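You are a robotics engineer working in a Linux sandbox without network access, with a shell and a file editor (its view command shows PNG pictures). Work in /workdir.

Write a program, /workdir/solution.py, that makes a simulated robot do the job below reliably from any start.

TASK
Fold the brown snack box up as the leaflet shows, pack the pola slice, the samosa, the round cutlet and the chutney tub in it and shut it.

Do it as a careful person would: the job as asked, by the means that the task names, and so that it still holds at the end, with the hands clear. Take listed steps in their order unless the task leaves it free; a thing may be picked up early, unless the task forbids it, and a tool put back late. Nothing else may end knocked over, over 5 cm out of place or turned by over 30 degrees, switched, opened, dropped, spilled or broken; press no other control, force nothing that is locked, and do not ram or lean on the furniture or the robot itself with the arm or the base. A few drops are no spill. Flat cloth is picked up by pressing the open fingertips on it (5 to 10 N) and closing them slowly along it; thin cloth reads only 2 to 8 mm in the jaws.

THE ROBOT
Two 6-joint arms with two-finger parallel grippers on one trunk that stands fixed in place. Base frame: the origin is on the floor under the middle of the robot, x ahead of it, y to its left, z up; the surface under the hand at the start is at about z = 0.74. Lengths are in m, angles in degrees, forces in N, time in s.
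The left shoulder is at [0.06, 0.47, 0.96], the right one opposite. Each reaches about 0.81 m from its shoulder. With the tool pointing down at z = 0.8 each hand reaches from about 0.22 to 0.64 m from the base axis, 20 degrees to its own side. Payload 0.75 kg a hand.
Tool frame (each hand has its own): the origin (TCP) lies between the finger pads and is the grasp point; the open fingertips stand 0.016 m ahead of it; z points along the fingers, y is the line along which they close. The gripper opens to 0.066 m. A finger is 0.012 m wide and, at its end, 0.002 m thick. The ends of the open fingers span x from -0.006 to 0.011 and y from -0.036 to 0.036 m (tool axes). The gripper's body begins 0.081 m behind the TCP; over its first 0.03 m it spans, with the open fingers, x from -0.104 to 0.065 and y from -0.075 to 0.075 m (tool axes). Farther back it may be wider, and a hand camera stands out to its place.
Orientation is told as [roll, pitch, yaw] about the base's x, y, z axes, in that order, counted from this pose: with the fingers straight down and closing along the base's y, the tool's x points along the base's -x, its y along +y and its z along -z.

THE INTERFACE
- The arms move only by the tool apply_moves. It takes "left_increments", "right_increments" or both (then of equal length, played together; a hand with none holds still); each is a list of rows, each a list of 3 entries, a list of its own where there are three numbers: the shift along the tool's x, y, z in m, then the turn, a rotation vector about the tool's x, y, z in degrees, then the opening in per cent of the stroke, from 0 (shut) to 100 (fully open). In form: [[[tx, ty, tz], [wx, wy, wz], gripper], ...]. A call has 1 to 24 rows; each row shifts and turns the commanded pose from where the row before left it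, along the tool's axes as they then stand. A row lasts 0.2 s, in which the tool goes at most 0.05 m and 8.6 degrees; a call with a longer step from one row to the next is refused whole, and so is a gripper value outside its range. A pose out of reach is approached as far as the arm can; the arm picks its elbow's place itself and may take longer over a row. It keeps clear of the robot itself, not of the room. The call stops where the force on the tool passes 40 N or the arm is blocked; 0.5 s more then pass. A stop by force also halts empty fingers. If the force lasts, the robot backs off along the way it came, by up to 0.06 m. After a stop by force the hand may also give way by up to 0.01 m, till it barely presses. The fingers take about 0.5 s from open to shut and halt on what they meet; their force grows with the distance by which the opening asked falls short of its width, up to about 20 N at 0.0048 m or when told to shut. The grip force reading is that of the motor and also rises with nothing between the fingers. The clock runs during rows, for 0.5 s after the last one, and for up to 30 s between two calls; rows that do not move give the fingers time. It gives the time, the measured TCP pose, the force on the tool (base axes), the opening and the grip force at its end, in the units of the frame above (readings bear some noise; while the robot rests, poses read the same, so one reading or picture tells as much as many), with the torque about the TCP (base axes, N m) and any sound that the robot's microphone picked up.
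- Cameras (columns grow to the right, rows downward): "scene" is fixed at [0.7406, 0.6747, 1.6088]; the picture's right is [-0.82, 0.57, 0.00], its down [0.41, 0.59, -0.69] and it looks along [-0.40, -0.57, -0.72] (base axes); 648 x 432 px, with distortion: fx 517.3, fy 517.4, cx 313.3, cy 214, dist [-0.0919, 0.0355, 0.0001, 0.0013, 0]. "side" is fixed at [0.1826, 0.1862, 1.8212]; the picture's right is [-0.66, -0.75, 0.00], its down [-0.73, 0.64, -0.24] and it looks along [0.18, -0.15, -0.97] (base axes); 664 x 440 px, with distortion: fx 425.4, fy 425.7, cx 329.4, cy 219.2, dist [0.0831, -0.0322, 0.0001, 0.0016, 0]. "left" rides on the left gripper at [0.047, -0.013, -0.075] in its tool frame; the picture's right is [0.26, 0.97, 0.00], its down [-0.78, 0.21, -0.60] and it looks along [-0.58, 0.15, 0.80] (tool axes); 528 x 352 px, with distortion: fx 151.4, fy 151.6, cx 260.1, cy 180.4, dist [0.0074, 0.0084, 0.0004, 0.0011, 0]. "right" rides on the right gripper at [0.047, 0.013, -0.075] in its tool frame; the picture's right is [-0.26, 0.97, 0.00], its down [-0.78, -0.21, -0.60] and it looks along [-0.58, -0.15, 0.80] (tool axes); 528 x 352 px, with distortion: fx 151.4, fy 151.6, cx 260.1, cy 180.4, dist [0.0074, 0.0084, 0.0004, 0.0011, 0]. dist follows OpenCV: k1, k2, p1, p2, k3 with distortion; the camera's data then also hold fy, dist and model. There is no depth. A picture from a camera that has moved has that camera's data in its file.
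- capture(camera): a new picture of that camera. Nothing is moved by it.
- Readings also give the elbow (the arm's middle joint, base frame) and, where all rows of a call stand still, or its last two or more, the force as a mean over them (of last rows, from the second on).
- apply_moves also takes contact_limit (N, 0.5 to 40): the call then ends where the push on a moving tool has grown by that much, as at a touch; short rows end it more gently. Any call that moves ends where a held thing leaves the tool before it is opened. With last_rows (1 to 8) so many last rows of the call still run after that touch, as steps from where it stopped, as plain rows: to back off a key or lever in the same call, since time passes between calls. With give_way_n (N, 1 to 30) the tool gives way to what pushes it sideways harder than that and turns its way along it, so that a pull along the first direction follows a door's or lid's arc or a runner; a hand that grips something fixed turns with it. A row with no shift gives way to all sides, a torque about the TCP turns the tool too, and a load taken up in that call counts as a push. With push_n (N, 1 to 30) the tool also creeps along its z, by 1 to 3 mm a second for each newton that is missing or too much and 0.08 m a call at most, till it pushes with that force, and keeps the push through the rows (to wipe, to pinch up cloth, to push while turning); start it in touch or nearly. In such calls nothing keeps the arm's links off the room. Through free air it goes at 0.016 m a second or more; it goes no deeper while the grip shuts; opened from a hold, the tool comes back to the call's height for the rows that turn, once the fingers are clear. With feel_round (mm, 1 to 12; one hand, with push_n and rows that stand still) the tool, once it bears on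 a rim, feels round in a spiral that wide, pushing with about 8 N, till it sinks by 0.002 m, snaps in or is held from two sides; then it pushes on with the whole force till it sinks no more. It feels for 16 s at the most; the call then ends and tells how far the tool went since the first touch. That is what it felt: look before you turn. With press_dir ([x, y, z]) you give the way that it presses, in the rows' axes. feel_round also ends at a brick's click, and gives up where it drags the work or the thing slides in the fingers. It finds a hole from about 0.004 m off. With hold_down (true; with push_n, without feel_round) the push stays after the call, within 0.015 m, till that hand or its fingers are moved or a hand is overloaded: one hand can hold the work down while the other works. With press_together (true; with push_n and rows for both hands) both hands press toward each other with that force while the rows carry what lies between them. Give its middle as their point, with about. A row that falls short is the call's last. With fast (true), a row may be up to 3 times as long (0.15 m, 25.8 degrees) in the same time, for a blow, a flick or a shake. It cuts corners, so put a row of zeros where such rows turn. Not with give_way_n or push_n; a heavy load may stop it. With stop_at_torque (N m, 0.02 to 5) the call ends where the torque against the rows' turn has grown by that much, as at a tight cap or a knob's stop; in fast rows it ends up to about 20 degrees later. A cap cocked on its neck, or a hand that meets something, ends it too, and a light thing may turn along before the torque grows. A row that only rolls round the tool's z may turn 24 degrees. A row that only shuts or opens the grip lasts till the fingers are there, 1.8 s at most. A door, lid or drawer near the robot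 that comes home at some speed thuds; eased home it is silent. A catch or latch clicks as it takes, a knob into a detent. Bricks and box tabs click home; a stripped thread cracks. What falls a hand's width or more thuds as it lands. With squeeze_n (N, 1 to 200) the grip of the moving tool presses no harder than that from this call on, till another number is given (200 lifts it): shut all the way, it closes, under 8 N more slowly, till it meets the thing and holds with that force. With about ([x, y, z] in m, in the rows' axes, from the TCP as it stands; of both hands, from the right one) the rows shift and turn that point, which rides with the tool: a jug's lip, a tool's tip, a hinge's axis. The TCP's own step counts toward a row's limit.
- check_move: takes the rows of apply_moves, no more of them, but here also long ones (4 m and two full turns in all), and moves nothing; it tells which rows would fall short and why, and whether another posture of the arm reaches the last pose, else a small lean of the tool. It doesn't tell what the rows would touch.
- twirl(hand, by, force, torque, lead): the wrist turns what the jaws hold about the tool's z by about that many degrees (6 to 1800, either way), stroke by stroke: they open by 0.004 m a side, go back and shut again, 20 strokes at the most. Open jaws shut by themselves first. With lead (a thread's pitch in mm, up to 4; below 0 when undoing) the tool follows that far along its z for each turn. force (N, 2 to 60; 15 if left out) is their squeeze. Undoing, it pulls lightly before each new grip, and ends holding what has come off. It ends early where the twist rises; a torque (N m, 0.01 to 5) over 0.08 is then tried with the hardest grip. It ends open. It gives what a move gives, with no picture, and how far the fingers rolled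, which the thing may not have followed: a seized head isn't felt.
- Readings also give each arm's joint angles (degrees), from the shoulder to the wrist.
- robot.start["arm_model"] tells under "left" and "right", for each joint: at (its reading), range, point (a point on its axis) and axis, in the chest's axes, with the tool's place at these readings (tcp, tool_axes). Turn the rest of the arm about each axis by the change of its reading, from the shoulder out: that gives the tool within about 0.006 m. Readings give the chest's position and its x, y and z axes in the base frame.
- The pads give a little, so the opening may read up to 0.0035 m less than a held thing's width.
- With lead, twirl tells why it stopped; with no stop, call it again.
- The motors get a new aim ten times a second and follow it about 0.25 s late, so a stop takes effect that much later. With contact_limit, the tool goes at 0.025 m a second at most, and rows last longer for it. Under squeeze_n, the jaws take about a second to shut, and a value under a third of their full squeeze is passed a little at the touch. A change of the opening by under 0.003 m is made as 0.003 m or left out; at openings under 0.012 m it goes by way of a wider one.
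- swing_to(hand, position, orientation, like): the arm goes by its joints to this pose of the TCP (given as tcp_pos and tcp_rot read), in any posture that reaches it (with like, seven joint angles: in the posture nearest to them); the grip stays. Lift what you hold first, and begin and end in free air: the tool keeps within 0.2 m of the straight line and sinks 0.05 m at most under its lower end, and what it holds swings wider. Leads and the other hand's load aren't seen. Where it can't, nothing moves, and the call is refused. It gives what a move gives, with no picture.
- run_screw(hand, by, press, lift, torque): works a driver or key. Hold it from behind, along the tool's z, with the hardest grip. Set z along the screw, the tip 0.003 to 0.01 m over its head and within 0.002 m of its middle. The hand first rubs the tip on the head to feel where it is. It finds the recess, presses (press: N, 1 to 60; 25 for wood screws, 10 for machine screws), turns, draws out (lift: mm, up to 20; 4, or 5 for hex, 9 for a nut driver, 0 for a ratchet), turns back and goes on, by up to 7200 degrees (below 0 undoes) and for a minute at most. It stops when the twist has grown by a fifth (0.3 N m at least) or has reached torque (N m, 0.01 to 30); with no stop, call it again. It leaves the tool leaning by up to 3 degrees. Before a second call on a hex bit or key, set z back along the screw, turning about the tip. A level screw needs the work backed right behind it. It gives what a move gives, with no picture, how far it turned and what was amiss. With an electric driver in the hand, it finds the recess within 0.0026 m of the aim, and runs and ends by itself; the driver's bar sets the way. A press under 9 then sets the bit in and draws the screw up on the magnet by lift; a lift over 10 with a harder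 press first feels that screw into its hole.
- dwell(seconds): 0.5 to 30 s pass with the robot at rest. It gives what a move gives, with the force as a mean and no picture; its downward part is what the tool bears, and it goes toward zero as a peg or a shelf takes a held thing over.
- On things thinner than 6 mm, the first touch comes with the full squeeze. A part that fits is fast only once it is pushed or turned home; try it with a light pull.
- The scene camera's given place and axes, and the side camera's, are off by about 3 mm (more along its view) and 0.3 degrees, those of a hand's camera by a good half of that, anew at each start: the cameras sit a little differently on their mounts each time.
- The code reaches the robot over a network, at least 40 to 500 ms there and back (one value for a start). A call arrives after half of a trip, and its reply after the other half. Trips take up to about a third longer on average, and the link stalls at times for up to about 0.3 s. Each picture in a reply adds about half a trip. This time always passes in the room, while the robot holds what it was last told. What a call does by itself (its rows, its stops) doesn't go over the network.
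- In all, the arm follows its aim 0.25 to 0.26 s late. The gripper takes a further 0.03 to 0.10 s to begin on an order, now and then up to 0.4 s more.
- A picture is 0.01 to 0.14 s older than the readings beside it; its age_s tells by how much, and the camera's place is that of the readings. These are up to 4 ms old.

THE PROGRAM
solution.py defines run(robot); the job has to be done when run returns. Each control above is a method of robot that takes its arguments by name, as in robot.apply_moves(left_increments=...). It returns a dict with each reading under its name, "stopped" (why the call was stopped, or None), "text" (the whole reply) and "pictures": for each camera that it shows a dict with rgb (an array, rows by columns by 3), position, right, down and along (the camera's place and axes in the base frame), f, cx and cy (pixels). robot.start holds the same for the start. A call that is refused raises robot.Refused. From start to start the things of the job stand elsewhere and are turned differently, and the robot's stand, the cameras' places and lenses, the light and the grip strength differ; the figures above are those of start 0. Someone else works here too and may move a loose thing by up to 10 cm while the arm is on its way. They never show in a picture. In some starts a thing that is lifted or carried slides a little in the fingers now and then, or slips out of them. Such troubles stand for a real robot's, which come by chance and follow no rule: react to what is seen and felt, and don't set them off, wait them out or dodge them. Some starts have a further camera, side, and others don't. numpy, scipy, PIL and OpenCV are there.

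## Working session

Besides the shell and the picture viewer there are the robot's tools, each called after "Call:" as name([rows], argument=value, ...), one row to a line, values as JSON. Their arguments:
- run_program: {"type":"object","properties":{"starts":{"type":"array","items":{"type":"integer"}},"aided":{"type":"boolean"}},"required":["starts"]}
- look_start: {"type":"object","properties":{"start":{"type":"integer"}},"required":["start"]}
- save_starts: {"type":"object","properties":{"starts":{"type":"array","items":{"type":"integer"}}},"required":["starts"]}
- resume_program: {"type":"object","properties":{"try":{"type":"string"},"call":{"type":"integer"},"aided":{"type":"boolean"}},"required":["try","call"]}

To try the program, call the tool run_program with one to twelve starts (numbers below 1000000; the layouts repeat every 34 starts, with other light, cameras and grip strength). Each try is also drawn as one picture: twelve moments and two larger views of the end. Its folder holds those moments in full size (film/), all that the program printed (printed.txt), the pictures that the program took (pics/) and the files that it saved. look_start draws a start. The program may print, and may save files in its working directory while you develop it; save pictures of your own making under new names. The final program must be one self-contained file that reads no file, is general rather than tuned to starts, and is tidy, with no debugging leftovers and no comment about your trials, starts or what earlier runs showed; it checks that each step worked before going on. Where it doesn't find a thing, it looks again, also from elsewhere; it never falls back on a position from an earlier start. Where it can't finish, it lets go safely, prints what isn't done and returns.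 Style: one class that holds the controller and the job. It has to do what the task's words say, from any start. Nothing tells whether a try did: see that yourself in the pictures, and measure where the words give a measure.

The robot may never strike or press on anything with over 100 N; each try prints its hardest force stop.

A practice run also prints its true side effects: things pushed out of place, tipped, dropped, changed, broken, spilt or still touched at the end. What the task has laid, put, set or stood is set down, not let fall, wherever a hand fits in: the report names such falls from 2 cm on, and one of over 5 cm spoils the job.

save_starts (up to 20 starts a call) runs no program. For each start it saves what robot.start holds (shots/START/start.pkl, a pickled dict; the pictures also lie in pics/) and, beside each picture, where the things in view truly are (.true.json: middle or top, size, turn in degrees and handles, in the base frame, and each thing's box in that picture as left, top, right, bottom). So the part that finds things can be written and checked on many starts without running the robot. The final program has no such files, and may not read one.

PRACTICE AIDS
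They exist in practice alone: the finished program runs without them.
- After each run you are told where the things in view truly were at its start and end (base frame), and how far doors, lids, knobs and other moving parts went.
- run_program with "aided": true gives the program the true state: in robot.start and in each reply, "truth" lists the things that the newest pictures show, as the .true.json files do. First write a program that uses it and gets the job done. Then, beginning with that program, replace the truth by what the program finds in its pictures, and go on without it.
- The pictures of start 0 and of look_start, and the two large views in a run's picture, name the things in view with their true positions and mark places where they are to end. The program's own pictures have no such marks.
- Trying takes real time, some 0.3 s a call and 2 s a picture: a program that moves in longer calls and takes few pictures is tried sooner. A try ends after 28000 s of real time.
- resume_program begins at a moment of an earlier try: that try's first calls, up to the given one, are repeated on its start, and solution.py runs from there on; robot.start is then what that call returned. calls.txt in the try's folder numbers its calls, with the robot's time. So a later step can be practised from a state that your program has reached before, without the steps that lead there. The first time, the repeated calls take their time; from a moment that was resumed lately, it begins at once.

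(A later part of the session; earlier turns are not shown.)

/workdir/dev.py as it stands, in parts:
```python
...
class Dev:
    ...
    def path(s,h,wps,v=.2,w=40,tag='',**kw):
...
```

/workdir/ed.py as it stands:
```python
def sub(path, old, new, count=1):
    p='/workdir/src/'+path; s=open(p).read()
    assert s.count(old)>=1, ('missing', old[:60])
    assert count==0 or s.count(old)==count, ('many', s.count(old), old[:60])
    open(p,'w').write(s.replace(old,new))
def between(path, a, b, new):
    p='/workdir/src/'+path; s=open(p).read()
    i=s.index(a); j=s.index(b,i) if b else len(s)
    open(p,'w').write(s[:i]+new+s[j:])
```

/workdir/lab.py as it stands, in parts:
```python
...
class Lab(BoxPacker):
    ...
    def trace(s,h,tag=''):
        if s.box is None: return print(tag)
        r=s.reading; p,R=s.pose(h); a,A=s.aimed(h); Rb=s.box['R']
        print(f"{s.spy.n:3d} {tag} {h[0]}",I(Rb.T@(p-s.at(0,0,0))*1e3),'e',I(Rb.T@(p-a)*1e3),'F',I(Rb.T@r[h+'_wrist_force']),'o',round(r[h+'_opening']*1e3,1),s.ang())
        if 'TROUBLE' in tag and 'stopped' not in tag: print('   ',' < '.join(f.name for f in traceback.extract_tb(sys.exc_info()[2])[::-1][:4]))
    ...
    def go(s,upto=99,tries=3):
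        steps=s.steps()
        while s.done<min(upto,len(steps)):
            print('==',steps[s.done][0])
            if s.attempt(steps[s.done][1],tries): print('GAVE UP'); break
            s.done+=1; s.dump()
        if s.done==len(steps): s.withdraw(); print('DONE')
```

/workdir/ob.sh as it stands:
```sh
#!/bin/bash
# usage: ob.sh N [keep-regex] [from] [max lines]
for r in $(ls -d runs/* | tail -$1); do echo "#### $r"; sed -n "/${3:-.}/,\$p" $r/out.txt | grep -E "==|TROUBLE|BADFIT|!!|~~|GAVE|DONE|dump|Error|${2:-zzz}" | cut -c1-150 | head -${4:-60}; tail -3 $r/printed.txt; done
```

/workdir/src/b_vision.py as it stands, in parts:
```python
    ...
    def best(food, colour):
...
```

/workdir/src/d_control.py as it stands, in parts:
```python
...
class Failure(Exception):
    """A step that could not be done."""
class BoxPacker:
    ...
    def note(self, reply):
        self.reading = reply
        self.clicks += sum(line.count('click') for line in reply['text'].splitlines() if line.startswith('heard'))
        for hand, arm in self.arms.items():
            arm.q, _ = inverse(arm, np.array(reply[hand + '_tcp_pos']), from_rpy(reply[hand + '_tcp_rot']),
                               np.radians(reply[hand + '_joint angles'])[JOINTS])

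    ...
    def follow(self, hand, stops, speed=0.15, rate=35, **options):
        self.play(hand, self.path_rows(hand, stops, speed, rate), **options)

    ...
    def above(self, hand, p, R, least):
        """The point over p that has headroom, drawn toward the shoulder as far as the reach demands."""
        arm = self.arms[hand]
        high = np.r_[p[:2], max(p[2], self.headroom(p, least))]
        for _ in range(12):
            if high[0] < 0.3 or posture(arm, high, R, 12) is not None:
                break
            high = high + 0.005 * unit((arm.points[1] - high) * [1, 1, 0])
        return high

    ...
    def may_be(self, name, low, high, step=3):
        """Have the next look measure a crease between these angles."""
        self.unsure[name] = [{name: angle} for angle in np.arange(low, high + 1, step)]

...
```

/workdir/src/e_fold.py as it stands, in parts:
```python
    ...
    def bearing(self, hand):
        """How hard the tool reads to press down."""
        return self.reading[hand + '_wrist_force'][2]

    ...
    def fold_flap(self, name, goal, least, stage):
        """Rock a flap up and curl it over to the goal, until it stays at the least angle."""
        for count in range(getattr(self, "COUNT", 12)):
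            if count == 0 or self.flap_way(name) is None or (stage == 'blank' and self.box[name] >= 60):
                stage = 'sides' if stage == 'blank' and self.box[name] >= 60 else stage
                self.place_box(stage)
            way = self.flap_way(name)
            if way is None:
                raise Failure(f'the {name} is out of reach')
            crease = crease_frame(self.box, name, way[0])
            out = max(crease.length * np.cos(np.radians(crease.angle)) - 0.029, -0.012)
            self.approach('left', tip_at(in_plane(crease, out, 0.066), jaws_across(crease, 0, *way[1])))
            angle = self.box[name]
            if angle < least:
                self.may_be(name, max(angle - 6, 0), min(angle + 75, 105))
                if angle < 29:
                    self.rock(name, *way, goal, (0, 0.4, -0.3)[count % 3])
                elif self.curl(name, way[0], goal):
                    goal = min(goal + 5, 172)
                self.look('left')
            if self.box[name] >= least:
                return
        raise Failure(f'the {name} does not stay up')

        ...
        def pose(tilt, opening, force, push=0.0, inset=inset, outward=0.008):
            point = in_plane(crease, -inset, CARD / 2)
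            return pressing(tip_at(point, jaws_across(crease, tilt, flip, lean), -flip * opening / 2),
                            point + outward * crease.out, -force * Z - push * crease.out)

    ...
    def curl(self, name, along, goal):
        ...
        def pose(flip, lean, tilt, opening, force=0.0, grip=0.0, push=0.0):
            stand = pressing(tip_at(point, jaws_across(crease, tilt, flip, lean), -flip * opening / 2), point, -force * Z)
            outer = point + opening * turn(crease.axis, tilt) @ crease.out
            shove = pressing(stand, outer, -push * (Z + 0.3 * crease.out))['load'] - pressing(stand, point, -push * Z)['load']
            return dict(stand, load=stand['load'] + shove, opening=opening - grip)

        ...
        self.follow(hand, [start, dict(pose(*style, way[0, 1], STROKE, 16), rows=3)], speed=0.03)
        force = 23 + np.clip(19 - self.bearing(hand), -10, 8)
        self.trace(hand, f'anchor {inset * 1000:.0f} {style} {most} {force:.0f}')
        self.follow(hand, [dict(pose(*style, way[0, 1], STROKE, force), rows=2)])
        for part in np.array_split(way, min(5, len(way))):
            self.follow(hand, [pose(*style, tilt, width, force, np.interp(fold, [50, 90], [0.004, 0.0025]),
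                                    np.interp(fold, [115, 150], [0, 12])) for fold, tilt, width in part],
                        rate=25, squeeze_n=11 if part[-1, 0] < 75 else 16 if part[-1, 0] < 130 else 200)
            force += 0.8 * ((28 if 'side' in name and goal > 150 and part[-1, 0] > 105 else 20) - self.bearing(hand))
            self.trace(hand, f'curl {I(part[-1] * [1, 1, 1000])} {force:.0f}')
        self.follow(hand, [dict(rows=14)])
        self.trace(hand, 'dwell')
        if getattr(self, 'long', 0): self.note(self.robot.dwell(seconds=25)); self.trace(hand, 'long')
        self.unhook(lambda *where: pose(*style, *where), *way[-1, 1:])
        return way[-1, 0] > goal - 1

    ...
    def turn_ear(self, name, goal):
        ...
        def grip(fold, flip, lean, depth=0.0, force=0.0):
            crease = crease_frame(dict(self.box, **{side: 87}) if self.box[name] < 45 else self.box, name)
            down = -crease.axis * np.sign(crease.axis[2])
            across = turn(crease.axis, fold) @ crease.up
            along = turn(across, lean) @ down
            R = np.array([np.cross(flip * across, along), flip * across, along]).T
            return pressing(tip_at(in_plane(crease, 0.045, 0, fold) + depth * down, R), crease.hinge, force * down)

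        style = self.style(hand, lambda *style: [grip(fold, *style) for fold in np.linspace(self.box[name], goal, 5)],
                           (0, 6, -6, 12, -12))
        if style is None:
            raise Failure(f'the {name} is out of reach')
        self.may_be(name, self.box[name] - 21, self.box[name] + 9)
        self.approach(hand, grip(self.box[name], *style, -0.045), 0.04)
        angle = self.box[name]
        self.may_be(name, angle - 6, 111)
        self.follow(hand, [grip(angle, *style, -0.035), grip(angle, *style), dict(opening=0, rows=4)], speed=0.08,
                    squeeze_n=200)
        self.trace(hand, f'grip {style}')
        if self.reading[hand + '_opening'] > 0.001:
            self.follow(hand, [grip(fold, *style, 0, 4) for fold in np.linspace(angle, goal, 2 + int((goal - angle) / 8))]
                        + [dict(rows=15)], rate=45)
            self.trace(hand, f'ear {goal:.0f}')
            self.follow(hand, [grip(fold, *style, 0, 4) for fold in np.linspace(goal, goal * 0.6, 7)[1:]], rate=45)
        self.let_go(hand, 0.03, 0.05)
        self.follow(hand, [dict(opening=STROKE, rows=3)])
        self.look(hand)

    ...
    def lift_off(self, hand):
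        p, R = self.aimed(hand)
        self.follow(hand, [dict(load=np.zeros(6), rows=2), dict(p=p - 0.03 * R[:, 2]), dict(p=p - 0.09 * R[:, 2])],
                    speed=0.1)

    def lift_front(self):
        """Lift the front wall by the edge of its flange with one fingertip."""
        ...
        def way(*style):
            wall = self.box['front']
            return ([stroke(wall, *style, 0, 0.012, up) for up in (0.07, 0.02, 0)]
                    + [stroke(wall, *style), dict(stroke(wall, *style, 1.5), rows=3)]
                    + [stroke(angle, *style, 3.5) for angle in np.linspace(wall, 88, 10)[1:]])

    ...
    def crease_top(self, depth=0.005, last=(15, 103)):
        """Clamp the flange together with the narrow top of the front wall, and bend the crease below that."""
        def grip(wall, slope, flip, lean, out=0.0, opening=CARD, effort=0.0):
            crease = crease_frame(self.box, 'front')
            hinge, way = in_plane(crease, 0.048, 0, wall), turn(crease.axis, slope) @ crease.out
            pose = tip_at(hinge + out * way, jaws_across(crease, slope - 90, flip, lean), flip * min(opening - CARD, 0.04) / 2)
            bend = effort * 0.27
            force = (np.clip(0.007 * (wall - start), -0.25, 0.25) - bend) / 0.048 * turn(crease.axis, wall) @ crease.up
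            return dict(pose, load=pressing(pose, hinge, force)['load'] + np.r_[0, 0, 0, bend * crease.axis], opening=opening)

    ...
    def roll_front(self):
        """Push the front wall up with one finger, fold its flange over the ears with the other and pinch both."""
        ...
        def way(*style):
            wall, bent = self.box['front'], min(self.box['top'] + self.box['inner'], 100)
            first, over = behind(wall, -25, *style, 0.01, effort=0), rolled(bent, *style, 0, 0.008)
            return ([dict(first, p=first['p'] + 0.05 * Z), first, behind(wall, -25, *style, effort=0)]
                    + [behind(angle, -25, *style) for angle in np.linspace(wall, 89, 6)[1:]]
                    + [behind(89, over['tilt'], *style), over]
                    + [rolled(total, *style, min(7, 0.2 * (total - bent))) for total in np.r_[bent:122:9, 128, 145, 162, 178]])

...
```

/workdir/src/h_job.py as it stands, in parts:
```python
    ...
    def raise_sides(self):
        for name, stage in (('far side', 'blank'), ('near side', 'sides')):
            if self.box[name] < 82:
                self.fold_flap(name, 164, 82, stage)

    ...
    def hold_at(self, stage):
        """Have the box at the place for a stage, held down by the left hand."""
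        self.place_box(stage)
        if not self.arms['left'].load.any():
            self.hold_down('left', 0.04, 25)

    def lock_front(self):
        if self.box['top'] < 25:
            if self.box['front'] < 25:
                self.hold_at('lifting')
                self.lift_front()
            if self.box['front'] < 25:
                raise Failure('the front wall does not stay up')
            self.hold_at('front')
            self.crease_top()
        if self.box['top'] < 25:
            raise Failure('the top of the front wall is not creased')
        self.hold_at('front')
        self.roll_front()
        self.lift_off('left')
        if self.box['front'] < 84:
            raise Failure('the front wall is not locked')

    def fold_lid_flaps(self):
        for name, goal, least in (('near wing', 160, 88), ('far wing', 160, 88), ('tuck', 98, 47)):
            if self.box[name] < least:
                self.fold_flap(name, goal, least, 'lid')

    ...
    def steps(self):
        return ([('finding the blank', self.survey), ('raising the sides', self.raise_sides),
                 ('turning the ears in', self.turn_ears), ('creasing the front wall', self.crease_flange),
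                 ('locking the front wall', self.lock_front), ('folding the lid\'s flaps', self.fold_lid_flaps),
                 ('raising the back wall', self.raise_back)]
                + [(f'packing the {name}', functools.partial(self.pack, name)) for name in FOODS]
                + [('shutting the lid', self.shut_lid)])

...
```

```bash
cd /workdir; cat > /tmp/e.py <<'EOF'
from ed import *
sub('e_fold.py','range(getattr(self, "COUNT", 12))','range(12)')
sub('e_fold.py',"""        if getattr(self, 'long', 0): self.note(self.robot.dwell(seconds=25)); self.trace(hand, 'long')
""","")
sub('e_fold.py',"""            force += 0.8 * ((28 if 'side' in name and goal > 150 and part[-1, 0] > 105 else 20) - self.bearing(hand))
""","""            force = min(34, force + 0.7 * ((20 if part[-1, 0] < 105 else 24) - self.bearing(hand)))
""")
sub('e_fold.py',"""        self.follow(hand, [dict(rows=14)])
        self.trace(hand, 'dwell')
""","""        self.follow(hand, [dict(rows=14)])
        self.trace(hand, 'dwell')
        self.follow(hand, [dict(load=pose(*style, *way[-1, 1:], 12)['load'], rows=2)])
""")
sub('e_fold.py',"goal = min(goal + 5, 172)","goal = min(goal + 4, 170)")
sub('e_fold.py',"self.may_be(name, self.box[name] - 21, self.box[name] + 9)","self.may_be(name, self.box[name] - 45, self.box[name] + 9)")
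sub('h_job.py',"""            if self.box[name] < 82:
                self.fold_flap(name, 164, 82, stage)""","""            if self.box[name] < 86:
                self.fold_flap(name, 155, 86, stage)""")
between('h_job.py','    def lock_front(self):','    def fold_lid_flaps','''    def crease_front(self):
        if self.box['front'] < 25:
            self.hold_at('lifting')
            self.lift_front()
        if self.box['front'] < 25:
            raise Failure('the front wall does not stay up')
        if self.box['top'] < 25:
            self.hold_at('front')
            self.crease_top()
        if self.box['top'] < 25:
            raise Failure('the top of the front wall is not creased')

    def lock_front(self):
        self.hold_at('front')
        self.roll_front()
        self.lift_off('left')
        if self.box['front'] < 84:
            raise Failure('the front wall is not locked')

''')
sub('h_job.py',"""('creasing the front wall', self.crease_flange),
                 ('locking""","""('creasing the flange', self.crease_flange),
                 ('raising the front wall', self.crease_front), ('locking""")
EOF
python3 /tmp/e.py; cat > solution.py <<'EOF'
import sys; sys.path.insert(0,'/workdir')
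from lab import *
def run(robot):
    Lab(robot).go(5)
EOF
```

```text
(no output)
```

Call:
run_program(starts=[17,2,25], aided=true)

```text
start 17: the program ran to its end; ended at 404 s after 236 calls; force stops 0; side effects: none; picture: runs/102_start17/film.png
truly, at the start (base frame, m): brown snack box middle [0.393, 0.122, 0.741], turned 32.0 degrees; pola slice middle [0.539, -0.193, 0.761], turned -101.0 degrees; brown snack box inside top [0.392, 0.124, 0.743], turned 32.0 degrees; samosa middle [0.458, -0.177, 0.759], turned -101.0 degrees; round cutlet middle [0.375, -0.16, 0.759], turned 79.0 degrees; chutney tub middle [0.294, -0.144, 0.761], turned -101.0 degrees; small white board middle [0.416, -0.169, 0.745], turned -101.0 degrees; brown snack box left front ear middle [0.358, -0.05, 0.741], turned to -0.0 degrees (shut 90.0, open 0.0); brown snack box left side middle [0.291, 0.058, 0.741], turned to 0.0 degrees (shut 90.0, open 0.0); brown snack box back wall middle [0.327, 0.229, 0.741], turned to -0.0 degrees (shut 90.0, open 0.0); brown snack box left back ear middle [0.225, 0.165, 0.741], turned to 0.0 degrees (shut 90.0, open 0.0); brown snack box inner wall middle [0.488, -0.031, 0.741], turned to 0.0 degrees (shut 90.0, open 0.0); brown snack box wall top middle [0.474, -0.008, 0.741], turned to -0.0 degrees (shut 90.0, open 0.0); brown snack box front wall middle [0.46, 0.015, 0.741], turned to -0.0 degrees (shut 90.0, open 0.0); brown snack box right side middle [0.496, 0.186, 0.741], turned to 0.0 degrees (shut 90.0, open 0.0); brown snack box right back ear middle [0.429, 0.292, 0.741], turned to 0.0 degrees (shut 90.0, open 0.0)
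truly, at the end (base frame, m): brown snack box middle [0.419, 0.269, 0.742], turned -3.0 degrees; pola slice middle [0.539, -0.193, 0.761], turned -101.0 degrees; brown snack box inside top [0.419, 0.27, 0.743], turned -3.0 degrees; samosa middle [0.458, -0.178, 0.759], turned -101.0 degrees; round cutlet middle [0.375, -0.161, 0.759], turned 79.0 degrees; chutney tub middle [0.294, -0.145, 0.761], turned -101.0 degrees; brown snack box left front ear middle [0.344, 0.173, 0.768], turned to 88.0 degrees (shut 90.0, open 0.0); brown snack box wall top middle [0.41, 0.116, 0.742], turned to -0.0 degrees (shut 90.0, open 0.0); brown snack box front wall middle [0.411, 0.143, 0.742], turned to 0.6 degrees (shut 90.0, open 0.0); brown snack box inner wall middle [0.408, 0.089, 0.742], turned to 0.0 degrees (shut 90.0, open 0.0); brown snack box left side middle [0.321, 0.274, 0.766], turned to 85.9 degrees (shut 90.0, open 0.0); brown snack box right front ear middle [0.482, 0.164, 0.767], turned to 86.0 degrees (shut 90.0, open 0.0); brown snack box right side middle [0.517, 0.263, 0.766], turned to 86.5 degrees (shut 90.0, open 0.0); brown snack box left back ear middle [0.323, 0.399, 0.765], turned to -9.7 degrees (shut 90.0, open 0.0); brown snack box back wall middle [0.426, 0.394, 0.742], turned to -0.1 degrees (shut 90.0, open 0.0); small white board middle [0.416, -0.17, 0.745], turned -101.0 degrees
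truly, parts that move: brown snack box left front ear turns from 90 (shut) to 0 (open) degrees: -0 at the start, -27.4 to 153.8 on the way, 88 at the end; brown snack box left side turns from 90 (shut) to 0 (open) degrees: 0 at the start, 0 to 146 on the way, 85.9 at the end; brown snack box back wall turns from 90 (shut) to 0 (open) degrees: -0 at the start, -0.2 to 0.2 on the way, -0.1 at the end; brown snack box left back ear turns from 90 (shut) to 0 (open) degrees: 0 at the start, -27.4 to 0.3 on the way, -9.7 at the end; brown snack box inner wall turns from 90 (shut) to 0 (open) degrees: 0 at the start, 0 to 0 on the way, 0 at the end; brown snack box wall top turns from 90 (shut) to 0 (open) degrees: -0 at the start, -0.1 to -0 on the way, -0 at the end; brown snack box front wall turns from 90 (shut) to 0 (open) degrees: -0 at the start, -0 to 0.6 on the way, 0.6 at the end; brown snack box right side turns from 90 (shut) to 0 (open) degrees: 0 at the start, 0 to 147.3 on the way, 86.5 at the end

start 2: the program ran to its end; ended at 450 s after 297 calls; force stops 0; side effects: none; picture: runs/102_start2/film.png
truly, at the start (base frame, m): brown snack box middle [0.443, 0.119, 0.741], turned 10.0 degrees; pola slice middle [0.556, -0.198, 0.761], turned -77.0 degrees; brown snack box inside top [0.443, 0.121, 0.743], turned 10.0 degrees; samosa middle [0.476, -0.218, 0.759], turned -77.0 degrees; round cutlet middle [0.394, -0.237, 0.759], turned 103.0 degrees; chutney tub middle [0.313, -0.256, 0.761], turned -77.0 degrees; brown snack box left side middle [0.324, 0.098, 0.741], turned to 0.0 degrees (shut 90.0, open 0.0); brown snack box left front ear middle [0.346, -0.027, 0.741], turned to -0.0 degrees (shut 90.0, open 0.0); brown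 snack box front wall middle [0.465, -0.005, 0.741], turned to -0.0 degrees (shut 90.0, open 0.0); brown snack box wall top middle [0.47, -0.032, 0.741], turned to -0.0 degrees (shut 90.0, open 0.0); small white board middle [0.435, -0.227, 0.745], turned -77.0 degrees; brown snack box inner wall middle [0.474, -0.058, 0.741], turned to 0.0 degrees (shut 90.0, open 0.0); brown snack box left back ear middle [0.303, 0.222, 0.741], turned to 0.0 degrees (shut 90.0, open 0.0); brown snack box back wall middle [0.422, 0.243, 0.741], turned to -0.0 degrees (shut 90.0, open 0.0); brown snack box right side middle [0.562, 0.14, 0.741], turned to 0.0 degrees (shut 90.0, open 0.0); brown snack box right front ear middle [0.584, 0.014, 0.741], turned to -0.0 degrees (shut 90.0, open 0.0)
truly, at the end (base frame, m): brown snack box middle [0.435, 0.271, 0.742], turned -2.0 degrees; pola slice middle [0.556, -0.198, 0.761], turned -77.0 degrees; brown snack box inside top [0.435, 0.272, 0.743], turned -2.0 degrees; samosa middle [0.476, -0.218, 0.759], turned -77.0 degrees; round cutlet middle [0.394, -0.237, 0.759], turned 103.0 degrees; chutney tub middle [0.313, -0.256, 0.761], turned -77.0 degrees; brown snack box left front ear middle [0.364, 0.173, 0.766], turned to 87.1 degrees (shut 90.0, open 0.0); brown snack box wall top middle [0.43, 0.118, 0.742], turned to -0.1 degrees (shut 90.0, open 0.0); brown snack box front wall middle [0.431, 0.145, 0.742], turned to 0.6 degrees (shut 90.0, open 0.0); brown snack box inner wall middle [0.429, 0.091, 0.742], turned to -0.1 degrees (shut 90.0, open 0.0); brown snack box left side middle [0.338, 0.274, 0.766], turned to 88.1 degrees (shut 90.0, open 0.0); brown snack box right front ear middle [0.5, 0.168, 0.767], turned to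 86.2 degrees (shut 90.0, open 0.0); brown snack box right side middle [0.533, 0.268, 0.766], turned to 86.9 degrees (shut 90.0, open 0.0); brown snack box left back ear middle [0.33, 0.397, 0.765], turned to -26.6 degrees (shut 90.0, open 0.0); brown snack box back wall middle [0.439, 0.396, 0.742], turned to -0.2 degrees (shut 90.0, open 0.0); brown snack box right back ear middle [0.544, 0.391, 0.765], turned to -16.3 degrees (shut 90.0, open 0.0)
truly, parts that move: brown snack box left side turns from 90 (shut) to 0 (open) degrees: 0 at the start, 0 to 153.7 on the way, 88.1 at the end; brown snack box left front ear turns from 90 (shut) to 0 (open) degrees: -0 at the start, -55.8 to 152.6 on the way, 87.1 at the end; brown snack box front wall turns from 90 (shut) to 0 (open) degrees: -0 at the start, -0 to 0.8 on the way, 0.6 at the end; brown snack box wall top turns from 90 (shut) to 0 (open) degrees: -0 at the start, -0.2 to -0 on the way, -0.1 at the end; brown snack box inner wall turns from 90 (shut) to 0 (open) degrees: 0 at the start, -0.1 to 0 on the way, -0.1 at the end; brown snack box left back ear turns from 90 (shut) to 0 (open) degrees: 0 at the start, -55.7 to 0.2 on the way, -26.6 at the end; brown snack box back wall turns from 90 (shut) to 0 (open) degrees: -0 at the start, -0.4 to 0.2 on the way, -0.2 at the end; brown snack box right side turns from 90 (shut) to 0 (open) degrees: 0 at the start, 0 to 149.8 on the way, 86.9 at the end

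start 25: the program ran to its end; ended at 544 s after 348 calls; force stops 2, the hardest at 40 N; side effects: none; picture: runs/102_start25/film.png
truly, at the start (base frame, m): brown snack box middle [0.517, 0.215, 0.741], turned -20.0 degrees; pola slice middle [0.474, -0.352, 0.761], turned -174.0 degrees; brown snack box inside top [0.518, 0.217, 0.743], turned -20.0 degrees; samosa middle [0.464, -0.27, 0.759], turned -174.0 degrees; round cutlet middle [0.455, -0.186, 0.759], turned 6.0 degrees; chutney tub middle [0.446, -0.103, 0.761], turned -174.0 degrees; brown snack box left front ear middle [0.359, 0.138, 0.741], turned to -0.0 degrees (shut 90.0, open 0.0); brown snack box inner wall middle [0.454, 0.047, 0.741], turned to 0.0 degrees (shut 90.0, open 0.0); brown snack box wall top middle [0.463, 0.072, 0.741], turned to -0.0 degrees (shut 90.0, open 0.0); brown snack box front wall middle [0.473, 0.097, 0.741], turned to -0.0 degrees (shut 90.0, open 0.0); brown snack box left side middle [0.404, 0.257, 0.741], turned to 0.0 degrees (shut 90.0, open 0.0); small white board middle [0.46, -0.227, 0.745], turned -174.0 degrees; brown snack box right front ear middle [0.585, 0.054, 0.741], turned to -0.0 degrees (shut 90.0, open 0.0); brown snack box left back ear middle [0.448, 0.375, 0.741], turned to 0.0 degrees (shut 90.0, open 0.0); brown snack box right side middle [0.63, 0.173, 0.741], turned to 0.0 degrees (shut 90.0, open 0.0); brown snack box back wall middle [0.561, 0.333, 0.741], turned to -0.0 degrees (shut 90.0, open 0.0)
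truly, at the end (base frame, m): brown snack box middle [0.457, 0.288, 0.742], turned 0.0 degrees; pola slice middle [0.474, -0.352, 0.761], turned -174.0 degrees; brown snack box inside top [0.457, 0.289, 0.743], turned 0.0 degrees; samosa middle [0.464, -0.27, 0.759], turned -174.0 degrees; round cutlet middle [0.455, -0.186, 0.759], turned 6.0 degrees; chutney tub middle [0.446, -0.103, 0.761], turned -174.0 degrees; brown snack box left front ear middle [0.388, 0.188, 0.767], turned to 86.7 degrees (shut 90.0, open 0.0); brown snack box wall top middle [0.457, 0.135, 0.742], turned to -0.2 degrees (shut 90.0, open 0.0); brown snack box front wall middle [0.457, 0.162, 0.742], turned to 0.5 degrees (shut 90.0, open 0.0); brown snack box inner wall middle [0.456, 0.108, 0.742], turned to -0.1 degrees (shut 90.0, open 0.0); brown snack box left side middle [0.359, 0.288, 0.766], turned to 86.8 degrees (shut 90.0, open 0.0); brown snack box right front ear middle [0.525, 0.188, 0.767], turned to 86.5 degrees (shut 90.0, open 0.0); brown snack box right side middle [0.555, 0.287, 0.766], turned to 86.8 degrees (shut 90.0, open 0.0); brown snack box left back ear middle [0.354, 0.413, 0.765], turned to -12.2 degrees (shut 90.0, open 0.0); brown snack box back wall middle [0.458, 0.414, 0.742], turned to -0.0 degrees (shut 90.0, open 0.0); brown snack box right back ear middle [0.562, 0.412, 0.765], turned to -14.1 degrees (shut 90.0, open 0.0)
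truly, parts that move: brown snack box left front ear turns from 90 (shut) to 0 (open) degrees: -0 at the start, -28.7 to 151.9 on the way, 86.7 at the end; brown snack box inner wall turns from 90 (shut) to 0 (open) degrees: 0 at the start, -0.1 to 0 on the way, -0.1 at the end; brown snack box wall top turns from 90 (shut) to 0 (open) degrees: -0 at the start, -0.2 to -0 on the way, -0.2 at the end; brown snack box front wall turns from 90 (shut) to 0 (open) degrees: -0 at the start, -0 to 0.9 on the way, 0.5 at the end; brown snack box left side turns from 90 (shut) to 0 (open) degrees: 0 at the start, -0.1 to 147 on the way, 86.8 at the end; brown snack box right front ear turns from 90 (shut) to 0 (open) degrees: -0 at the start, -36.5 to 151.5 on the way, 86.5 at the end; brown snack box left back ear turns from 90 (shut) to 0 (open) degrees: 0 at the start, -28.7 to 0.5 on the way, -12.2 at the end; brown snack box right side turns from 90 (shut) to 0 (open) degrees: 0 at the start, 0 to 148.7 on the way, 86.8 at the end
```

```bash
cd /workdir; ./ob.sh 3 'dwell|off.*([nf]s|inner|top)=|ear 1' . 60 | cut -c1-120
```

```text
#### runs/102_start17
== finding the blank
dump 25 step 1 real 24s
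== raising the sides
 51 off l 116,-5,85 e -2,-2,1 F -1,1,-2 o 65.9 fs=22 T=378,107,34
 67 off l 121,-3,84 e 1,0,0 F 0,0,-2 o 65.7 fs=35 T=377,106,35
 83 dwell l 74,-2,21 e 1,1,0 F 5,-2,25 o 14.1 fs=131
 86 off l 101,-4,85 e 1,-1,1 F -1,0,-3 o 65.9 fs=74 T=375,104,35
112 dwell l 48,-4,23 e -1,-1,0 F 9,-1,27 o 24.6 fs=147 ffe=-30 fbe=-30 T=406,258,0
115 off l 71,-5,85 e -1,-2,1 F -1,0,-3 o 65.7 fs=86 ffe=-12 fbe=-12 T=403,258,0
131 off l -119,-1,84 e -1,2,0 F -1,1,-3 o 64.0 ns=18
147 off l -121,-3,84 e -1,0,0 F 0,1,-3 o 65.5 ns=31
166 dwell l -77,-3,21 e -3,0,1 F -7,1,22 o 12.2 
169 off l -102,-4,84 e 0,-1,0 F 0,0,-2 o 65.9 ns=71 T=413,258,0
185 dwell l -57,-3,24 e -5,0,1 F -11,2,25 o 22.4 ns=146 nfe=-27 nbe=-27 T=413,258,0
188 off l -76,-3,84 e 1,0,0 F 0,0,-2 o 65.9 ns=86 nfe=-10 nbe=-10 T=417,258,0
dump 191 step 2 real 182s
== turning the ears in
197 ear 154 l 77,-61,39 e -3,-1,-3 F -6,2,3 o 1.8 ffe=150 T=419,264,-3
208 ear 154 l -78,-52,41 e -1,2,-1 F 3,-2,-1 o 1.8 ns=88 nfe=154 T=418,269,-4
212 BADFIT 129 0.65 d -2,-1 0.0 nfe=5/88! nbe=0/-10! fbe=0/-12!
212 TROUBLE the near front ear does not stay in l -51,-100,94 e -1,-1,0 F 0,0,-3 o 65.8 ns=86 nfe=88 T=419,269,-3
220 BADFIT 114 0.70 d -1,0 -0.2 nfe=-0/88! nbe=0/-10! fbe=0/-12!
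224 BADFIT 125 0.77 d -1,0 -0.3 nfe=-0/88! nbe=0/-10! fbe=0/-12!
224 TROUBLE the near front ear does not stay in l -101,-147,91 e 0,0,0 F 1,1,-2 o 65.9 
232 BADFIT 115 0.72 d -1,-1 -0.2 nfe=-0/88! nbe=0/-10! fbe=0/-12!
236 BADFIT 119 0.74 d -1,0 -0.3 nfe=-0/88! nbe=0/-10! fbe=0/-12!
236 TROUBLE the near front ear does not stay in l -102,-147,91 e -1,0,0 F 1,-1,-2 o 65.9 
GAVE UP
#### runs/102_start2
== finding the blank
dump 25 step 1 real 22s
== raising the sides
 54 off l 115,28,80 e -4,-4,-4 F -1,-1,-3 o 66.1 fs=21 T=426,109,11
 70 off l 120,31,85 e 0,-1,0 F 0,1,-2 o 66.1 fs=34 T=422,108,12
 90 dwell l 77,37,20 e 3,5,-1 F 9,-4,29 o 13.3 
 93 off l 102,33,84 e 1,1,0 F 0,0,-3 o 65.7 fs=70 T=413,108,12
121 dwell l 52,-1,22 e 0,2,-1 F 9,-2,25 o 22.0 fs=150 ffe=-40 fbe=-40
124 off l 75,-3,85 e -1,0,1 F -1,1,-2 o 66.1 fs=87 ffe=-16 fbe=-16 T=398,262,-1
141 off l -123,-1,83 e -5,2,-1 F 0,1,-2 o 66.1 ns=18
157 off l -120,-3,81 e 0,0,-3 F 0,0,-2 o 66.1 ns=30
179 dwell l -90,-4,27 e -13,-1,5 F -13,5,29 o 37.6 T=406,258,-2
182 off l -103,-4,83 e 0,-1,-1 F 0,0,-2 o 65.7 ns=37 T=414,257,-2
202 dwell l -75,0,20 e -2,3,-1 F -6,2,23 o 13.7 ns=131
205 off l -98,0,85 e 2,3,1 F -1,0,-2 o 66.1 ns=75 T=421,256,-2
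225 dwell l -57,-3,23 e -5,0,0 F -12,2,24 o 22.4 ns=148 nfe=-33 nbe=-33
228 off l -77,-2,85 e 0,1,1 F -1,1,-2 o 65.7 ns=86 nfe=-12 nbe=-12 T=428,257,-1
246 dwell l -51,-1,23 e -4,2,0 F -8,1,25 o 20.9 ns=154 nfe=-55 nbe=-55 T=429,257,-1
249 off l -72,-2,84 e -1,1,0 F 0,0,-3 o 66.1 ns=91 fs=86 nfe=-26 nbe=-27 T=435,256,-1
dump 252 step 2 real 217s
== turning the ears in
258 ear 154 l 76,-58,39 e -3,0,-3 F -5,2,3 o 1.9 fs=87 ffe=151 T=437,262,-3
267 ear 154 l -79,-51,40 e -2,3,-2 F 3,-2,-1 o 1.9 ns=86 nfe=153 T=435,271,-2
273 BADFIT 382 0.72 d -1,1 -0.0 nfe=0/87! nbe=0/-27! fbe=0/-16!
273 TROUBLE the near front ear does not stay in l -52,-101,94 e 0,1,0 F 2,-1,-2 o 65.7 ns=88 nfe=87
281 BADFIT 105 0.64 d -2,0 -0.1 nfe=0/87! nbe=0/-27! fbe=0/-16!
285 BADFIT 107 0.64 d -1,0 -0.1 nfe=0/87! nbe=0/-27! fbe=0/-16!
285 TROUBLE the near front ear does not stay in l -102,-145,90 e -1,2,0 F 1,0,-3 o 66.1 
293 BADFIT 103 0.61 d -2,0 0.0 nfe=0/87! nbe=0/-27! fbe=0/-16!
297 BADFIT 111 0.67 d -2,0 -0.0 nfe=0/87! nbe=0/-27! fbe=0/-16!
297 TROUBLE the near front ear does not stay in l -101,-143,90 e 0,3,-1 F 0,1,-2 o 66.1 
GAVE UP
#### runs/102_start25
== finding the blank
dump 24 step 1 real 23s
== raising the sides
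 45 off l 114,0,82 e -4,0,-2 F 0,-1,-2 o 66.1 fs=14
 61 off l 121,-2,85 e 1,-1,0 F -1,0,-3 o 65.8 fs=25 T=394,227,-23
 77 off l 122,-3,83 e 2,-3,-2 F 0,1,-3 o 66.1 fs=33 T=391,227,-22
 97 dwell l 71,0,21 e -2,1,0 F 9,0,21 o 13.3 fs=128
100 off l 101,-2,88 e 0,-1,3 F 0,0,-3 o 65.8 fs=73 T=379,231,-22
   !! 122 apply_moves stopped in row 3 (left hand): the force on the tool passed its limit at 40 N (the readings []
122 TROUBLE the left arm was stopped l 53,1,26 e 0,0,0 F 2,0,4 o 24.6 fs=136 ffe=-4 fbe=-4 T=440,282,0
155 dwell l 47,0,23 e 0,1,-1 F 10,-1,25 o 24.1 T=423,291,-5
158 off l 72,-2,85 e 0,-2,1 F -1,1,-2 o 66.1 fs=77 T=421,292,-5
178 dwell l 48,-1,23 e 1,-1,0 F 11,-1,26 o 22.6 fs=149 ffe=-36 fbe=-36 T=413,294,-5
181 off l 72,-3,84 e 0,-2,0 F 0,0,-3 o 66.1 fs=87 ffe=-14 fbe=-14 T=410,294,-6
209 off l -117,-4,84 e 1,-1,0 F 0,1,-2 o 66.1 ns=18 T=453,282,0
224 off l -119,-5,81 e 1,-2,-3 F -1,1,-2 o 66.1 ns=31 T=453,281,0
244 dwell l -85,-4,20 e -7,-1,-2 F -10,3,18 o 17.7 ns=100 T=461,282,0
   !! 246 apply_moves stopped in row 2 (left hand): the force on the tool passed its limit at 40 N (the readings []
246 TROUBLE the left arm was stopped l -86,-4,23 e 0,0,0 F 0,0,7 o 26.4 ns=89 T=463,281,0
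277 dwell l -66,-3,21 e -4,0,-1 F -9,1,27 o 18.8 ns=140 nfe=-12 nbe=-12
280 off l -89,-3,84 e -1,0,0 F 0,0,-3 o 66.1 ns=81 nfe=0 nbe=0 T=452,283,0
299 dwell l -53,-3,23 e -5,0,0 F -13,4,28 o 25.2 ns=147 nfe=-28 nbe=-28 T=453,283,0
302 off l -71,-5,85 e 0,-2,1 F -1,0,-3 o 65.8 ns=87 nfe=-12 nbe=-12 T=459,282,0
dump 305 step 2 real 273s
== turning the ears in
311 ear 154 l 77,-61,38 e -1,-3,-4 F -7,3,2 o 1.7 ffe=152 T=461,284,-2
320 ear 154 l -78,-56,41 e -1,-1,-1 F 3,-2,0 o 1.7 nfe=152 T=457,288,0
324 BADFIT 136 0.67 d -1,-1 0.1 nfe=2/87! nbe=0/-12! fbe=0/-14!
324 TROUBLE the near front ear does not stay in l -51,-101,96 e -1,-3,3 F -1,1,-2 o 65.8 nfe=87
332 BADFIT 124 0.76 d 0,-1 -0.2 nfe=-0/87! nbe=0/-12! fbe=0/-14!
336 BADFIT 128 0.80 d 0,-1 -0.2 nfe=-0/87! nbe=0/-12! fbe=0/-14!
336 TROUBLE the near front ear does not stay in l -103,-149,93 e -1,-3,2 F 1,0,-2 o 66.1 
344 BADFIT 124 0.78 d 0,-1 -0.2 nfe=-0/87! nbe=0/-12! fbe=0/-14!
348 BADFIT 127 0.80 d 0,-1 -0.3 nfe=-0/87! nbe=0/-12! fbe=0/-14!
348 TROUBLE the near front ear does not stay in l -102,-150,94 e -1,-3,3 F 2,-1,-2 o 66.1 
GAVE UP
```

```bash
cd /workdir; cat > /tmp/e.py <<'EOF'
from ed import *
sub('e_fold.py',"force = min(34, force + 0.7 * ((20 if part[-1, 0] < 105 else 24) - self.bearing(hand)))","force = min(32, force + 0.7 * ((20 if part[-1, 0] < 105 else 22) - self.bearing(hand)))")
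sub('e_fold.py',"""        if self.reading[hand + '_opening'] > 0.001:
            self.follow(hand, [grip(fold""","""        if self.reading[hand + '_opening'] > 0.001:
            self.may_be(name, 45, 111)
            self.follow(hand, [grip(fold""")
sub('h_job.py',"""            if self.box[name] < 86:
                self.fold_flap(name, 155, 86, stage)""","""            if self.box[name] < 85:
                self.fold_flap(name, 156, 85, stage)""")
EOF
python3 /tmp/e.py; cat > solution.py <<'EOF'
import sys; sys.path.insert(0,'/workdir')
from lab import *
def run(robot):
    t=robot.start['time']
    run,n=('102_start17',191) if t<345 else ('102_start2',252) if t<400 else ('102_start25',305)
    s=Lab(robot,run,n); s.go(5)
EOF
for r in 102_start17:191 102_start2:252 102_start25:305; do grep "^${r#*:} " runs/${r%:*}/calls.txt; done; grep -n "def fold_score" -A26 src/b_vision.py
```

```text
191 303.1 s capture
252 352.2 s capture
305 447.3 s capture
236:def fold_score(views, box, name):
237-    """How well the edges of the panels that a crease moves lie on edges in the pictures."""
238-    frames, score = panel_frames(box), 0.0
239-    for view in views:
240-        rims = visible_rims(view, frames)
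241-        own = MOVED_BY[RIM_PANEL[rims['index']], CREASES.index(name)] & ~rims['crease']
242-        if own.any():
243-            rims = {key: value[own] for key, value in rims.items()}
244-            offset, clear = find_edges(view, rims, 4)
245-            shown = sample(view['known'], rims['pixel'][:, None])[:, 0] > 0.9
246-            score += np.sum(rims['weight'] * (clear / (1 + (offset / 2.5) ** 2) - 0.25 * shown))
247-    return score
248-
249-
250-def ground_pixels(view, low, high, z, step):
251-    """Pixels of a level grid of points between two corners; rows run along y and columns along x."""
252-    x, y = (np.arange(a, b, step) for a, b in zip(low, high))
253-    pixels, depth = project(view, np.stack(np.broadcast_arrays(x[None, :], y[:, None], z), -1))
254-    return np.where(depth[..., None] > 0.02, pixels, -10)
255-
256-
257-def against_wood(view):
258-    """By how much each pixel is redder, yellower and lighter than the table's wood in the same picture."""
259-    red = (view['warm'] - view['tan']) / 2
260-    colours = np.array([red, view['warm'] - red, view['light']])
261-    wood = (red > 0.25) & (colours[1] > 0.15) & (view['tan'] < 0) & (view['hidden'] == 0)
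262-    return colours - (np.median(colours[:, wood], 1) if wood.sum() > 2000 else np.array([0.36, 0.31, 4.4]))[:, None, None]
```

```bash
cd /workdir; cat >> lab.py <<'EOF'
def which(robot):
    t=robot.start['time']; best=[]
    for f in sorted(glob.glob('/workdir/runs/*/state*.pkl'))[::-1]:
        d,n=f.split('/')[-2],int(f.split('state')[-1][:-4])
        try: l=[x for x in open(f'/workdir/runs/{d}/calls.txt') if x.startswith(f'{n} ')]
        except OSError: continue
        if l: best.append((abs(float(l[0].split()[1])-t),d,n))
    e,d,n=min(best,key=lambda b:b[0]); assert e<.8,(e,d,n,t)
    return d,n
EOF
cat > solution.py <<'EOF'
import sys; sys.path.insert(0,'/workdir')
from lab import *
def run(robot):
    s=Lab(robot,*which(robot)); s.go(5)
EOF
```

```text
(no output)
```

Call:
resume_program(try="runs/102_start17", call=191, aided=true)

```text
start 17: the program ran to its end; ended at 643 s after 160 calls; force stops 0; side effects: snack box is still touched; picture: runs/103_start17/film.png
truly, at the start (base frame, m): brown snack box middle [0.393, 0.122, 0.741], turned 32.0 degrees; pola slice middle [0.539, -0.193, 0.761], turned -101.0 degrees; brown snack box inside top [0.392, 0.124, 0.743], turned 32.0 degrees; samosa middle [0.458, -0.177, 0.759], turned -101.0 degrees; round cutlet middle [0.375, -0.16, 0.759], turned 79.0 degrees; chutney tub middle [0.294, -0.144, 0.761], turned -101.0 degrees; small white board middle [0.416, -0.169, 0.745], turned -101.0 degrees; brown snack box left front ear middle [0.358, -0.05, 0.741], turned to -0.0 degrees (shut 90.0, open 0.0); brown snack box left side middle [0.291, 0.058, 0.741], turned to 0.0 degrees (shut 90.0, open 0.0); brown snack box back wall middle [0.327, 0.229, 0.741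], turned to -0.0 degrees (shut 90.0, open 0.0); brown snack box left back ear middle [0.225, 0.165, 0.741], turned to 0.0 degrees (shut 90.0, open 0.0); brown snack box inner wall middle [0.488, -0.031, 0.741], turned to 0.0 degrees (shut 90.0, open 0.0); brown snack box wall top middle [0.474, -0.008, 0.741], turned to -0.0 degrees (shut 90.0, open 0.0); brown snack box front wall middle [0.46, 0.015, 0.741], turned to -0.0 degrees (shut 90.0, open 0.0); brown snack box right side middle [0.496, 0.186, 0.741], turned to 0.0 degrees (shut 90.0, open 0.0); brown snack box right back ear middle [0.429, 0.292, 0.741], turned to 0.0 degrees (shut 90.0, open 0.0)
truly, at the end (base frame, m): brown snack box middle [0.372, 0.136, 0.741], turned 0.0 degrees; pola slice middle [0.539, -0.193, 0.761], turned -101.0 degrees; brown snack box inside top [0.372, 0.137, 0.743], turned 0.0 degrees; samosa middle [0.458, -0.178, 0.759], turned -101.0 degrees; round cutlet middle [0.375, -0.161, 0.759], turned 79.0 degrees; chutney tub middle [0.294, -0.145, 0.761], turned -101.0 degrees; brown snack box back wall middle [0.373, 0.261, 0.741], turned to 0.1 degrees (shut 90.0, open 0.0); brown snack box left back ear middle [0.301, 0.234, 0.767], turned to 89.5 degrees (shut 90.0, open 0.0); brown snack box right back ear middle [0.444, 0.235, 0.767], turned to 87.6 degrees (shut 90.0, open 0.0); brown snack box left side middle [0.274, 0.136, 0.766], turned to 86.0 degrees (shut 90.0, open 0.0); brown snack box right side middle [0.471, 0.136, 0.766], turned to 86.3 degrees (shut 90.0, open 0.0); brown snack box inner wall middle [0.372, -0.037, 0.761], turned to 43.1 degrees (shut 90.0, open 0.0); brown snack box right front ear middle [0.441, 0.035, 0.767], turned to 85.1 degrees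 (shut 90.0, open 0.0); brown snack box left front ear middle [0.303, 0.036, 0.768], turned to 87.0 degrees (shut 90.0, open 0.0); brown snack box front wall middle [0.372, 0.01, 0.743], turned to 2.7 degrees (shut 90.0, open 0.0); brown snack box wall top middle [0.372, -0.018, 0.744], turned to -0.6 degrees (shut 90.0, open 0.0)
truly, parts that move: brown snack box left front ear turns from 90 (shut) to 0 (open) degrees: -0 at the start, -27.4 to 153.4 on the way, 87 at the end; brown snack box left side turns from 90 (shut) to 0 (open) degrees: 0 at the start, 0 to 146 on the way, 86 at the end; brown snack box back wall turns from 90 (shut) to 0 (open) degrees: -0 at the start, -0.5 to 0.2 on the way, 0.1 at the end; brown snack box left back ear turns from 90 (shut) to 0 (open) degrees: 0 at the start, -27.4 to 157 on the way, 89.5 at the end; brown snack box inner wall turns from 90 (shut) to 0 (open) degrees: 0 at the start, 0 to 84.3 on the way, 43.1 at the end; brown snack box wall top turns from 90 (shut) to 0 (open) degrees: -0 at the start, -0.6 to 11.1 on the way, -0.6 at the end; brown snack box front wall turns from 90 (shut) to 0 (open) degrees: -0 at the start, -0.3 to 2.7 on the way, 2.7 at the end; brown snack box right side turns from 90 (shut) to 0 (open) degrees: 0 at the start, 0 to 147.3 on the way, 86.3 at the end
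```

Call:
resume_program(try="runs/102_start2", call=252, aided=true)

```text
start 2: the program ran to its end; ended at 667 s after 161 calls; force stops 0; side effects: snack box is still touched; picture: runs/104_start2/film.png
truly, at the start (base frame, m): brown snack box middle [0.443, 0.119, 0.741], turned 10.0 degrees; pola slice middle [0.556, -0.198, 0.761], turned -77.0 degrees; brown snack box inside top [0.443, 0.121, 0.743], turned 10.0 degrees; samosa middle [0.476, -0.218, 0.759], turned -77.0 degrees; round cutlet middle [0.394, -0.237, 0.759], turned 103.0 degrees; chutney tub middle [0.313, -0.256, 0.761], turned -77.0 degrees; brown snack box left side middle [0.324, 0.098, 0.741], turned to 0.0 degrees (shut 90.0, open 0.0); brown snack box left front ear middle [0.346, -0.027, 0.741], turned to -0.0 degrees (shut 90.0, open 0.0); brown snack box front wall middle [0.465, -0.005, 0.741], turned to -0.0 degrees (shut 90.0, open 0.0); brown snack box wall top middle [0.47, -0.032, 0.741], turned to -0.0 degrees (shut 90.0, open 0.0); small white board middle [0.435, -0.227, 0.745], turned -77.0 degrees; brown snack box inner wall middle [0.474, -0.058, 0.741], turned to 0.0 degrees (shut 90.0, open 0.0); brown snack box left back ear middle [0.303, 0.222, 0.741], turned to 0.0 degrees (shut 90.0, open 0.0); brown snack box back wall middle [0.422, 0.243, 0.741], turned to -0.0 degrees (shut 90.0, open 0.0); brown snack box right side middle [0.562, 0.14, 0.741], turned to 0.0 degrees (shut 90.0, open 0.0); brown snack box right front ear middle [0.584, 0.014, 0.741], turned to -0.0 degrees (shut 90.0, open 0.0)
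truly, at the end (base frame, m): brown snack box middle [0.372, 0.073, 0.741], turned -1.0 degrees; pola slice middle [0.556, -0.198, 0.761], turned -77.0 degrees; brown snack box inside top [0.372, 0.075, 0.743], turned -1.0 degrees; samosa middle [0.476, -0.218, 0.759], turned -77.0 degrees; round cutlet middle [0.394, -0.237, 0.759], turned 103.0 degrees; chutney tub middle [0.313, -0.256, 0.761], turned -77.0 degrees; brown snack box inner wall middle [0.369, -0.07, 0.802], turned to 35.9 degrees (shut 90.0, open 0.0); brown snack box wall top middle [0.369, -0.067, 0.775], turned to 12.1 degrees (shut 90.0, open 0.0); brown snack box back wall middle [0.375, 0.199, 0.742], turned to 0.2 degrees (shut 90.0, open 0.0); brown snack box left back ear middle [0.304, 0.174, 0.766], turned to 88.0 degrees (shut 90.0, open 0.0); brown snack box right back ear middle [0.446, 0.171, 0.768], turned to 87.3 degrees (shut 90.0, open 0.0); brown snack box front wall middle [0.369, -0.047, 0.757], turned to 40.3 degrees (shut 90.0, open 0.0); brown snack box right front ear middle [0.44, -0.029, 0.768], turned to 84.6 degrees (shut 90.0, open 0.0); brown snack box left side middle [0.275, 0.075, 0.766], turned to 88.2 degrees (shut 90.0, open 0.0); brown snack box right side middle [0.471, 0.071, 0.766], turned to 84.9 degrees (shut 90.0, open 0.0); brown snack box left front ear middle [0.302, -0.026, 0.766], turned to 86.3 degrees (shut 90.0, open 0.0)
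truly, parts that move: brown snack box left side turns from 90 (shut) to 0 (open) degrees: 0 at the start, 0 to 153.7 on the way, 88.2 at the end; brown snack box left front ear turns from 90 (shut) to 0 (open) degrees: -0 at the start, -55.8 to 151.4 on the way, 86.3 at the end; brown snack box front wall turns from 90 (shut) to 0 (open) degrees: -0 at the start, -0.2 to 77.7 on the way, 40.3 at the end; brown snack box wall top turns from 90 (shut) to 0 (open) degrees: -0 at the start, -0.8 to 28.9 on the way, 12.1 at the end; brown snack box inner wall turns from 90 (shut) to 0 (open) degrees: 0 at the start, -0.4 to 78.2 on the way, 35.9 at the end; brown snack box left back ear turns from 90 (shut) to 0 (open) degrees: 0 at the start, -55.7 to 155.9 on the way, 88 at the end; brown snack box back wall turns from 90 (shut) to 0 (open) degrees: -0 at the start, -0.5 to 0.2 on the way, 0.2 at the end; brown snack box right side turns from 90 (shut) to 0 (open) degrees: 0 at the start, 0 to 149.8 on the way, 84.9 at the end
```

Call:
resume_program(try="runs/102_start25", call=305, aided=true)

```text
start 25: the program ran to its end; ended at 765 s after 154 calls; force stops 2, the hardest at 40 N; side effects: snack box is still touched; picture: runs/105_start25/film.png
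truly, at the start (base frame, m): brown snack box middle [0.517, 0.215, 0.741], turned -20.0 degrees; pola slice middle [0.474, -0.352, 0.761], turned -174.0 degrees; brown snack box inside top [0.518, 0.217, 0.743], turned -20.0 degrees; samosa middle [0.464, -0.27, 0.759], turned -174.0 degrees; round cutlet middle [0.455, -0.186, 0.759], turned 6.0 degrees; chutney tub middle [0.446, -0.103, 0.761], turned -174.0 degrees; brown snack box left front ear middle [0.359, 0.138, 0.741], turned to -0.0 degrees (shut 90.0, open 0.0); brown snack box inner wall middle [0.454, 0.047, 0.741], turned to 0.0 degrees (shut 90.0, open 0.0); brown snack box wall top middle [0.463, 0.072, 0.741], turned to -0.0 degrees (shut 90.0, open 0.0); brown snack box front wall middle [0.473, 0.097, 0.741], turned to -0.0 degrees (shut 90.0, open 0.0); brown snack box left side middle [0.404, 0.257, 0.741], turned to 0.0 degrees (shut 90.0, open 0.0); small white board middle [0.46, -0.227, 0.745], turned -174.0 degrees; brown snack box right front ear middle [0.585, 0.054, 0.741], turned to -0.0 degrees (shut 90.0, open 0.0); brown snack box left back ear middle [0.448, 0.375, 0.741], turned to 0.0 degrees (shut 90.0, open 0.0); brown snack box right side middle [0.63, 0.173, 0.741], turned to 0.0 degrees (shut 90.0, open 0.0); brown snack box back wall middle [0.561, 0.333, 0.741], turned to -0.0 degrees (shut 90.0, open 0.0)
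truly, at the end (base frame, m): brown snack box middle [0.397, 0.122, 0.741], turned -1.0 degrees; pola slice middle [0.474, -0.352, 0.761], turned -174.0 degrees; brown snack box inside top [0.397, 0.124, 0.743], turned -1.0 degrees; samosa middle [0.464, -0.27, 0.759], turned -174.0 degrees; round cutlet middle [0.455, -0.186, 0.759], turned 6.0 degrees; chutney tub middle [0.446, -0.103, 0.761], turned -174.0 degrees; brown snack box inner wall middle [0.395, -0.023, 0.793], turned to 34.1 degrees (shut 90.0, open 0.0); brown snack box back wall middle [0.399, 0.248, 0.741], turned to 0.2 degrees (shut 90.0, open 0.0); brown snack box left back ear middle [0.328, 0.222, 0.767], turned to 89.7 degrees (shut 90.0, open 0.0); brown snack box right back ear middle [0.47, 0.22, 0.767], turned to 87.2 degrees (shut 90.0, open 0.0); brown snack box wall top middle [0.395, -0.024, 0.767], turned to 34.1 degrees (shut 90.0, open 0.0); brown snack box front wall middle [0.395, -0.001, 0.753], turned to 27.5 degrees (shut 90.0, open 0.0); brown snack box right side middle [0.496, 0.12, 0.766], turned to 85.5 degrees (shut 90.0, open 0.0); brown snack box left side middle [0.299, 0.124, 0.766], turned to 87.0 degrees (shut 90.0, open 0.0); brown snack box left front ear middle [0.327, 0.024, 0.767], turned to 87.1 degrees (shut 90.0, open 0.0); brown snack box right front ear middle [0.465, 0.02, 0.768], turned to 84.7 degrees (shut 90.0, open 0.0)
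truly, parts that move: brown snack box left front ear turns from 90 (shut) to 0 (open) degrees: -0 at the start, -28.7 to 152.9 on the way, 87.1 at the end; brown snack box inner wall turns from 90 (shut) to 0 (open) degrees: 0 at the start, -0.1 to 75.1 on the way, 34.1 at the end; brown snack box wall top turns from 90 (shut) to 0 (open) degrees: -0 at the start, -0.2 to 65.7 on the way, 34.1 at the end; brown snack box front wall turns from 90 (shut) to 0 (open) degrees: -0 at the start, -0.7 to 78.4 on the way, 27.5 at the end; brown snack box left side turns from 90 (shut) to 0 (open) degrees: 0 at the start, -0.1 to 147 on the way, 87 at the end; brown snack box right front ear turns from 90 (shut) to 0 (open) degrees: -0 at the start, -36.5 to 148.4 on the way, 84.7 at the end; brown snack box left back ear turns from 90 (shut) to 0 (open) degrees: 0 at the start, -28.7 to 158 on the way, 89.7 at the end; brown snack box right side turns from 90 (shut) to 0 (open) degrees: 0 at the start, 0 to 148.7 on the way, 85.5 at the end
```

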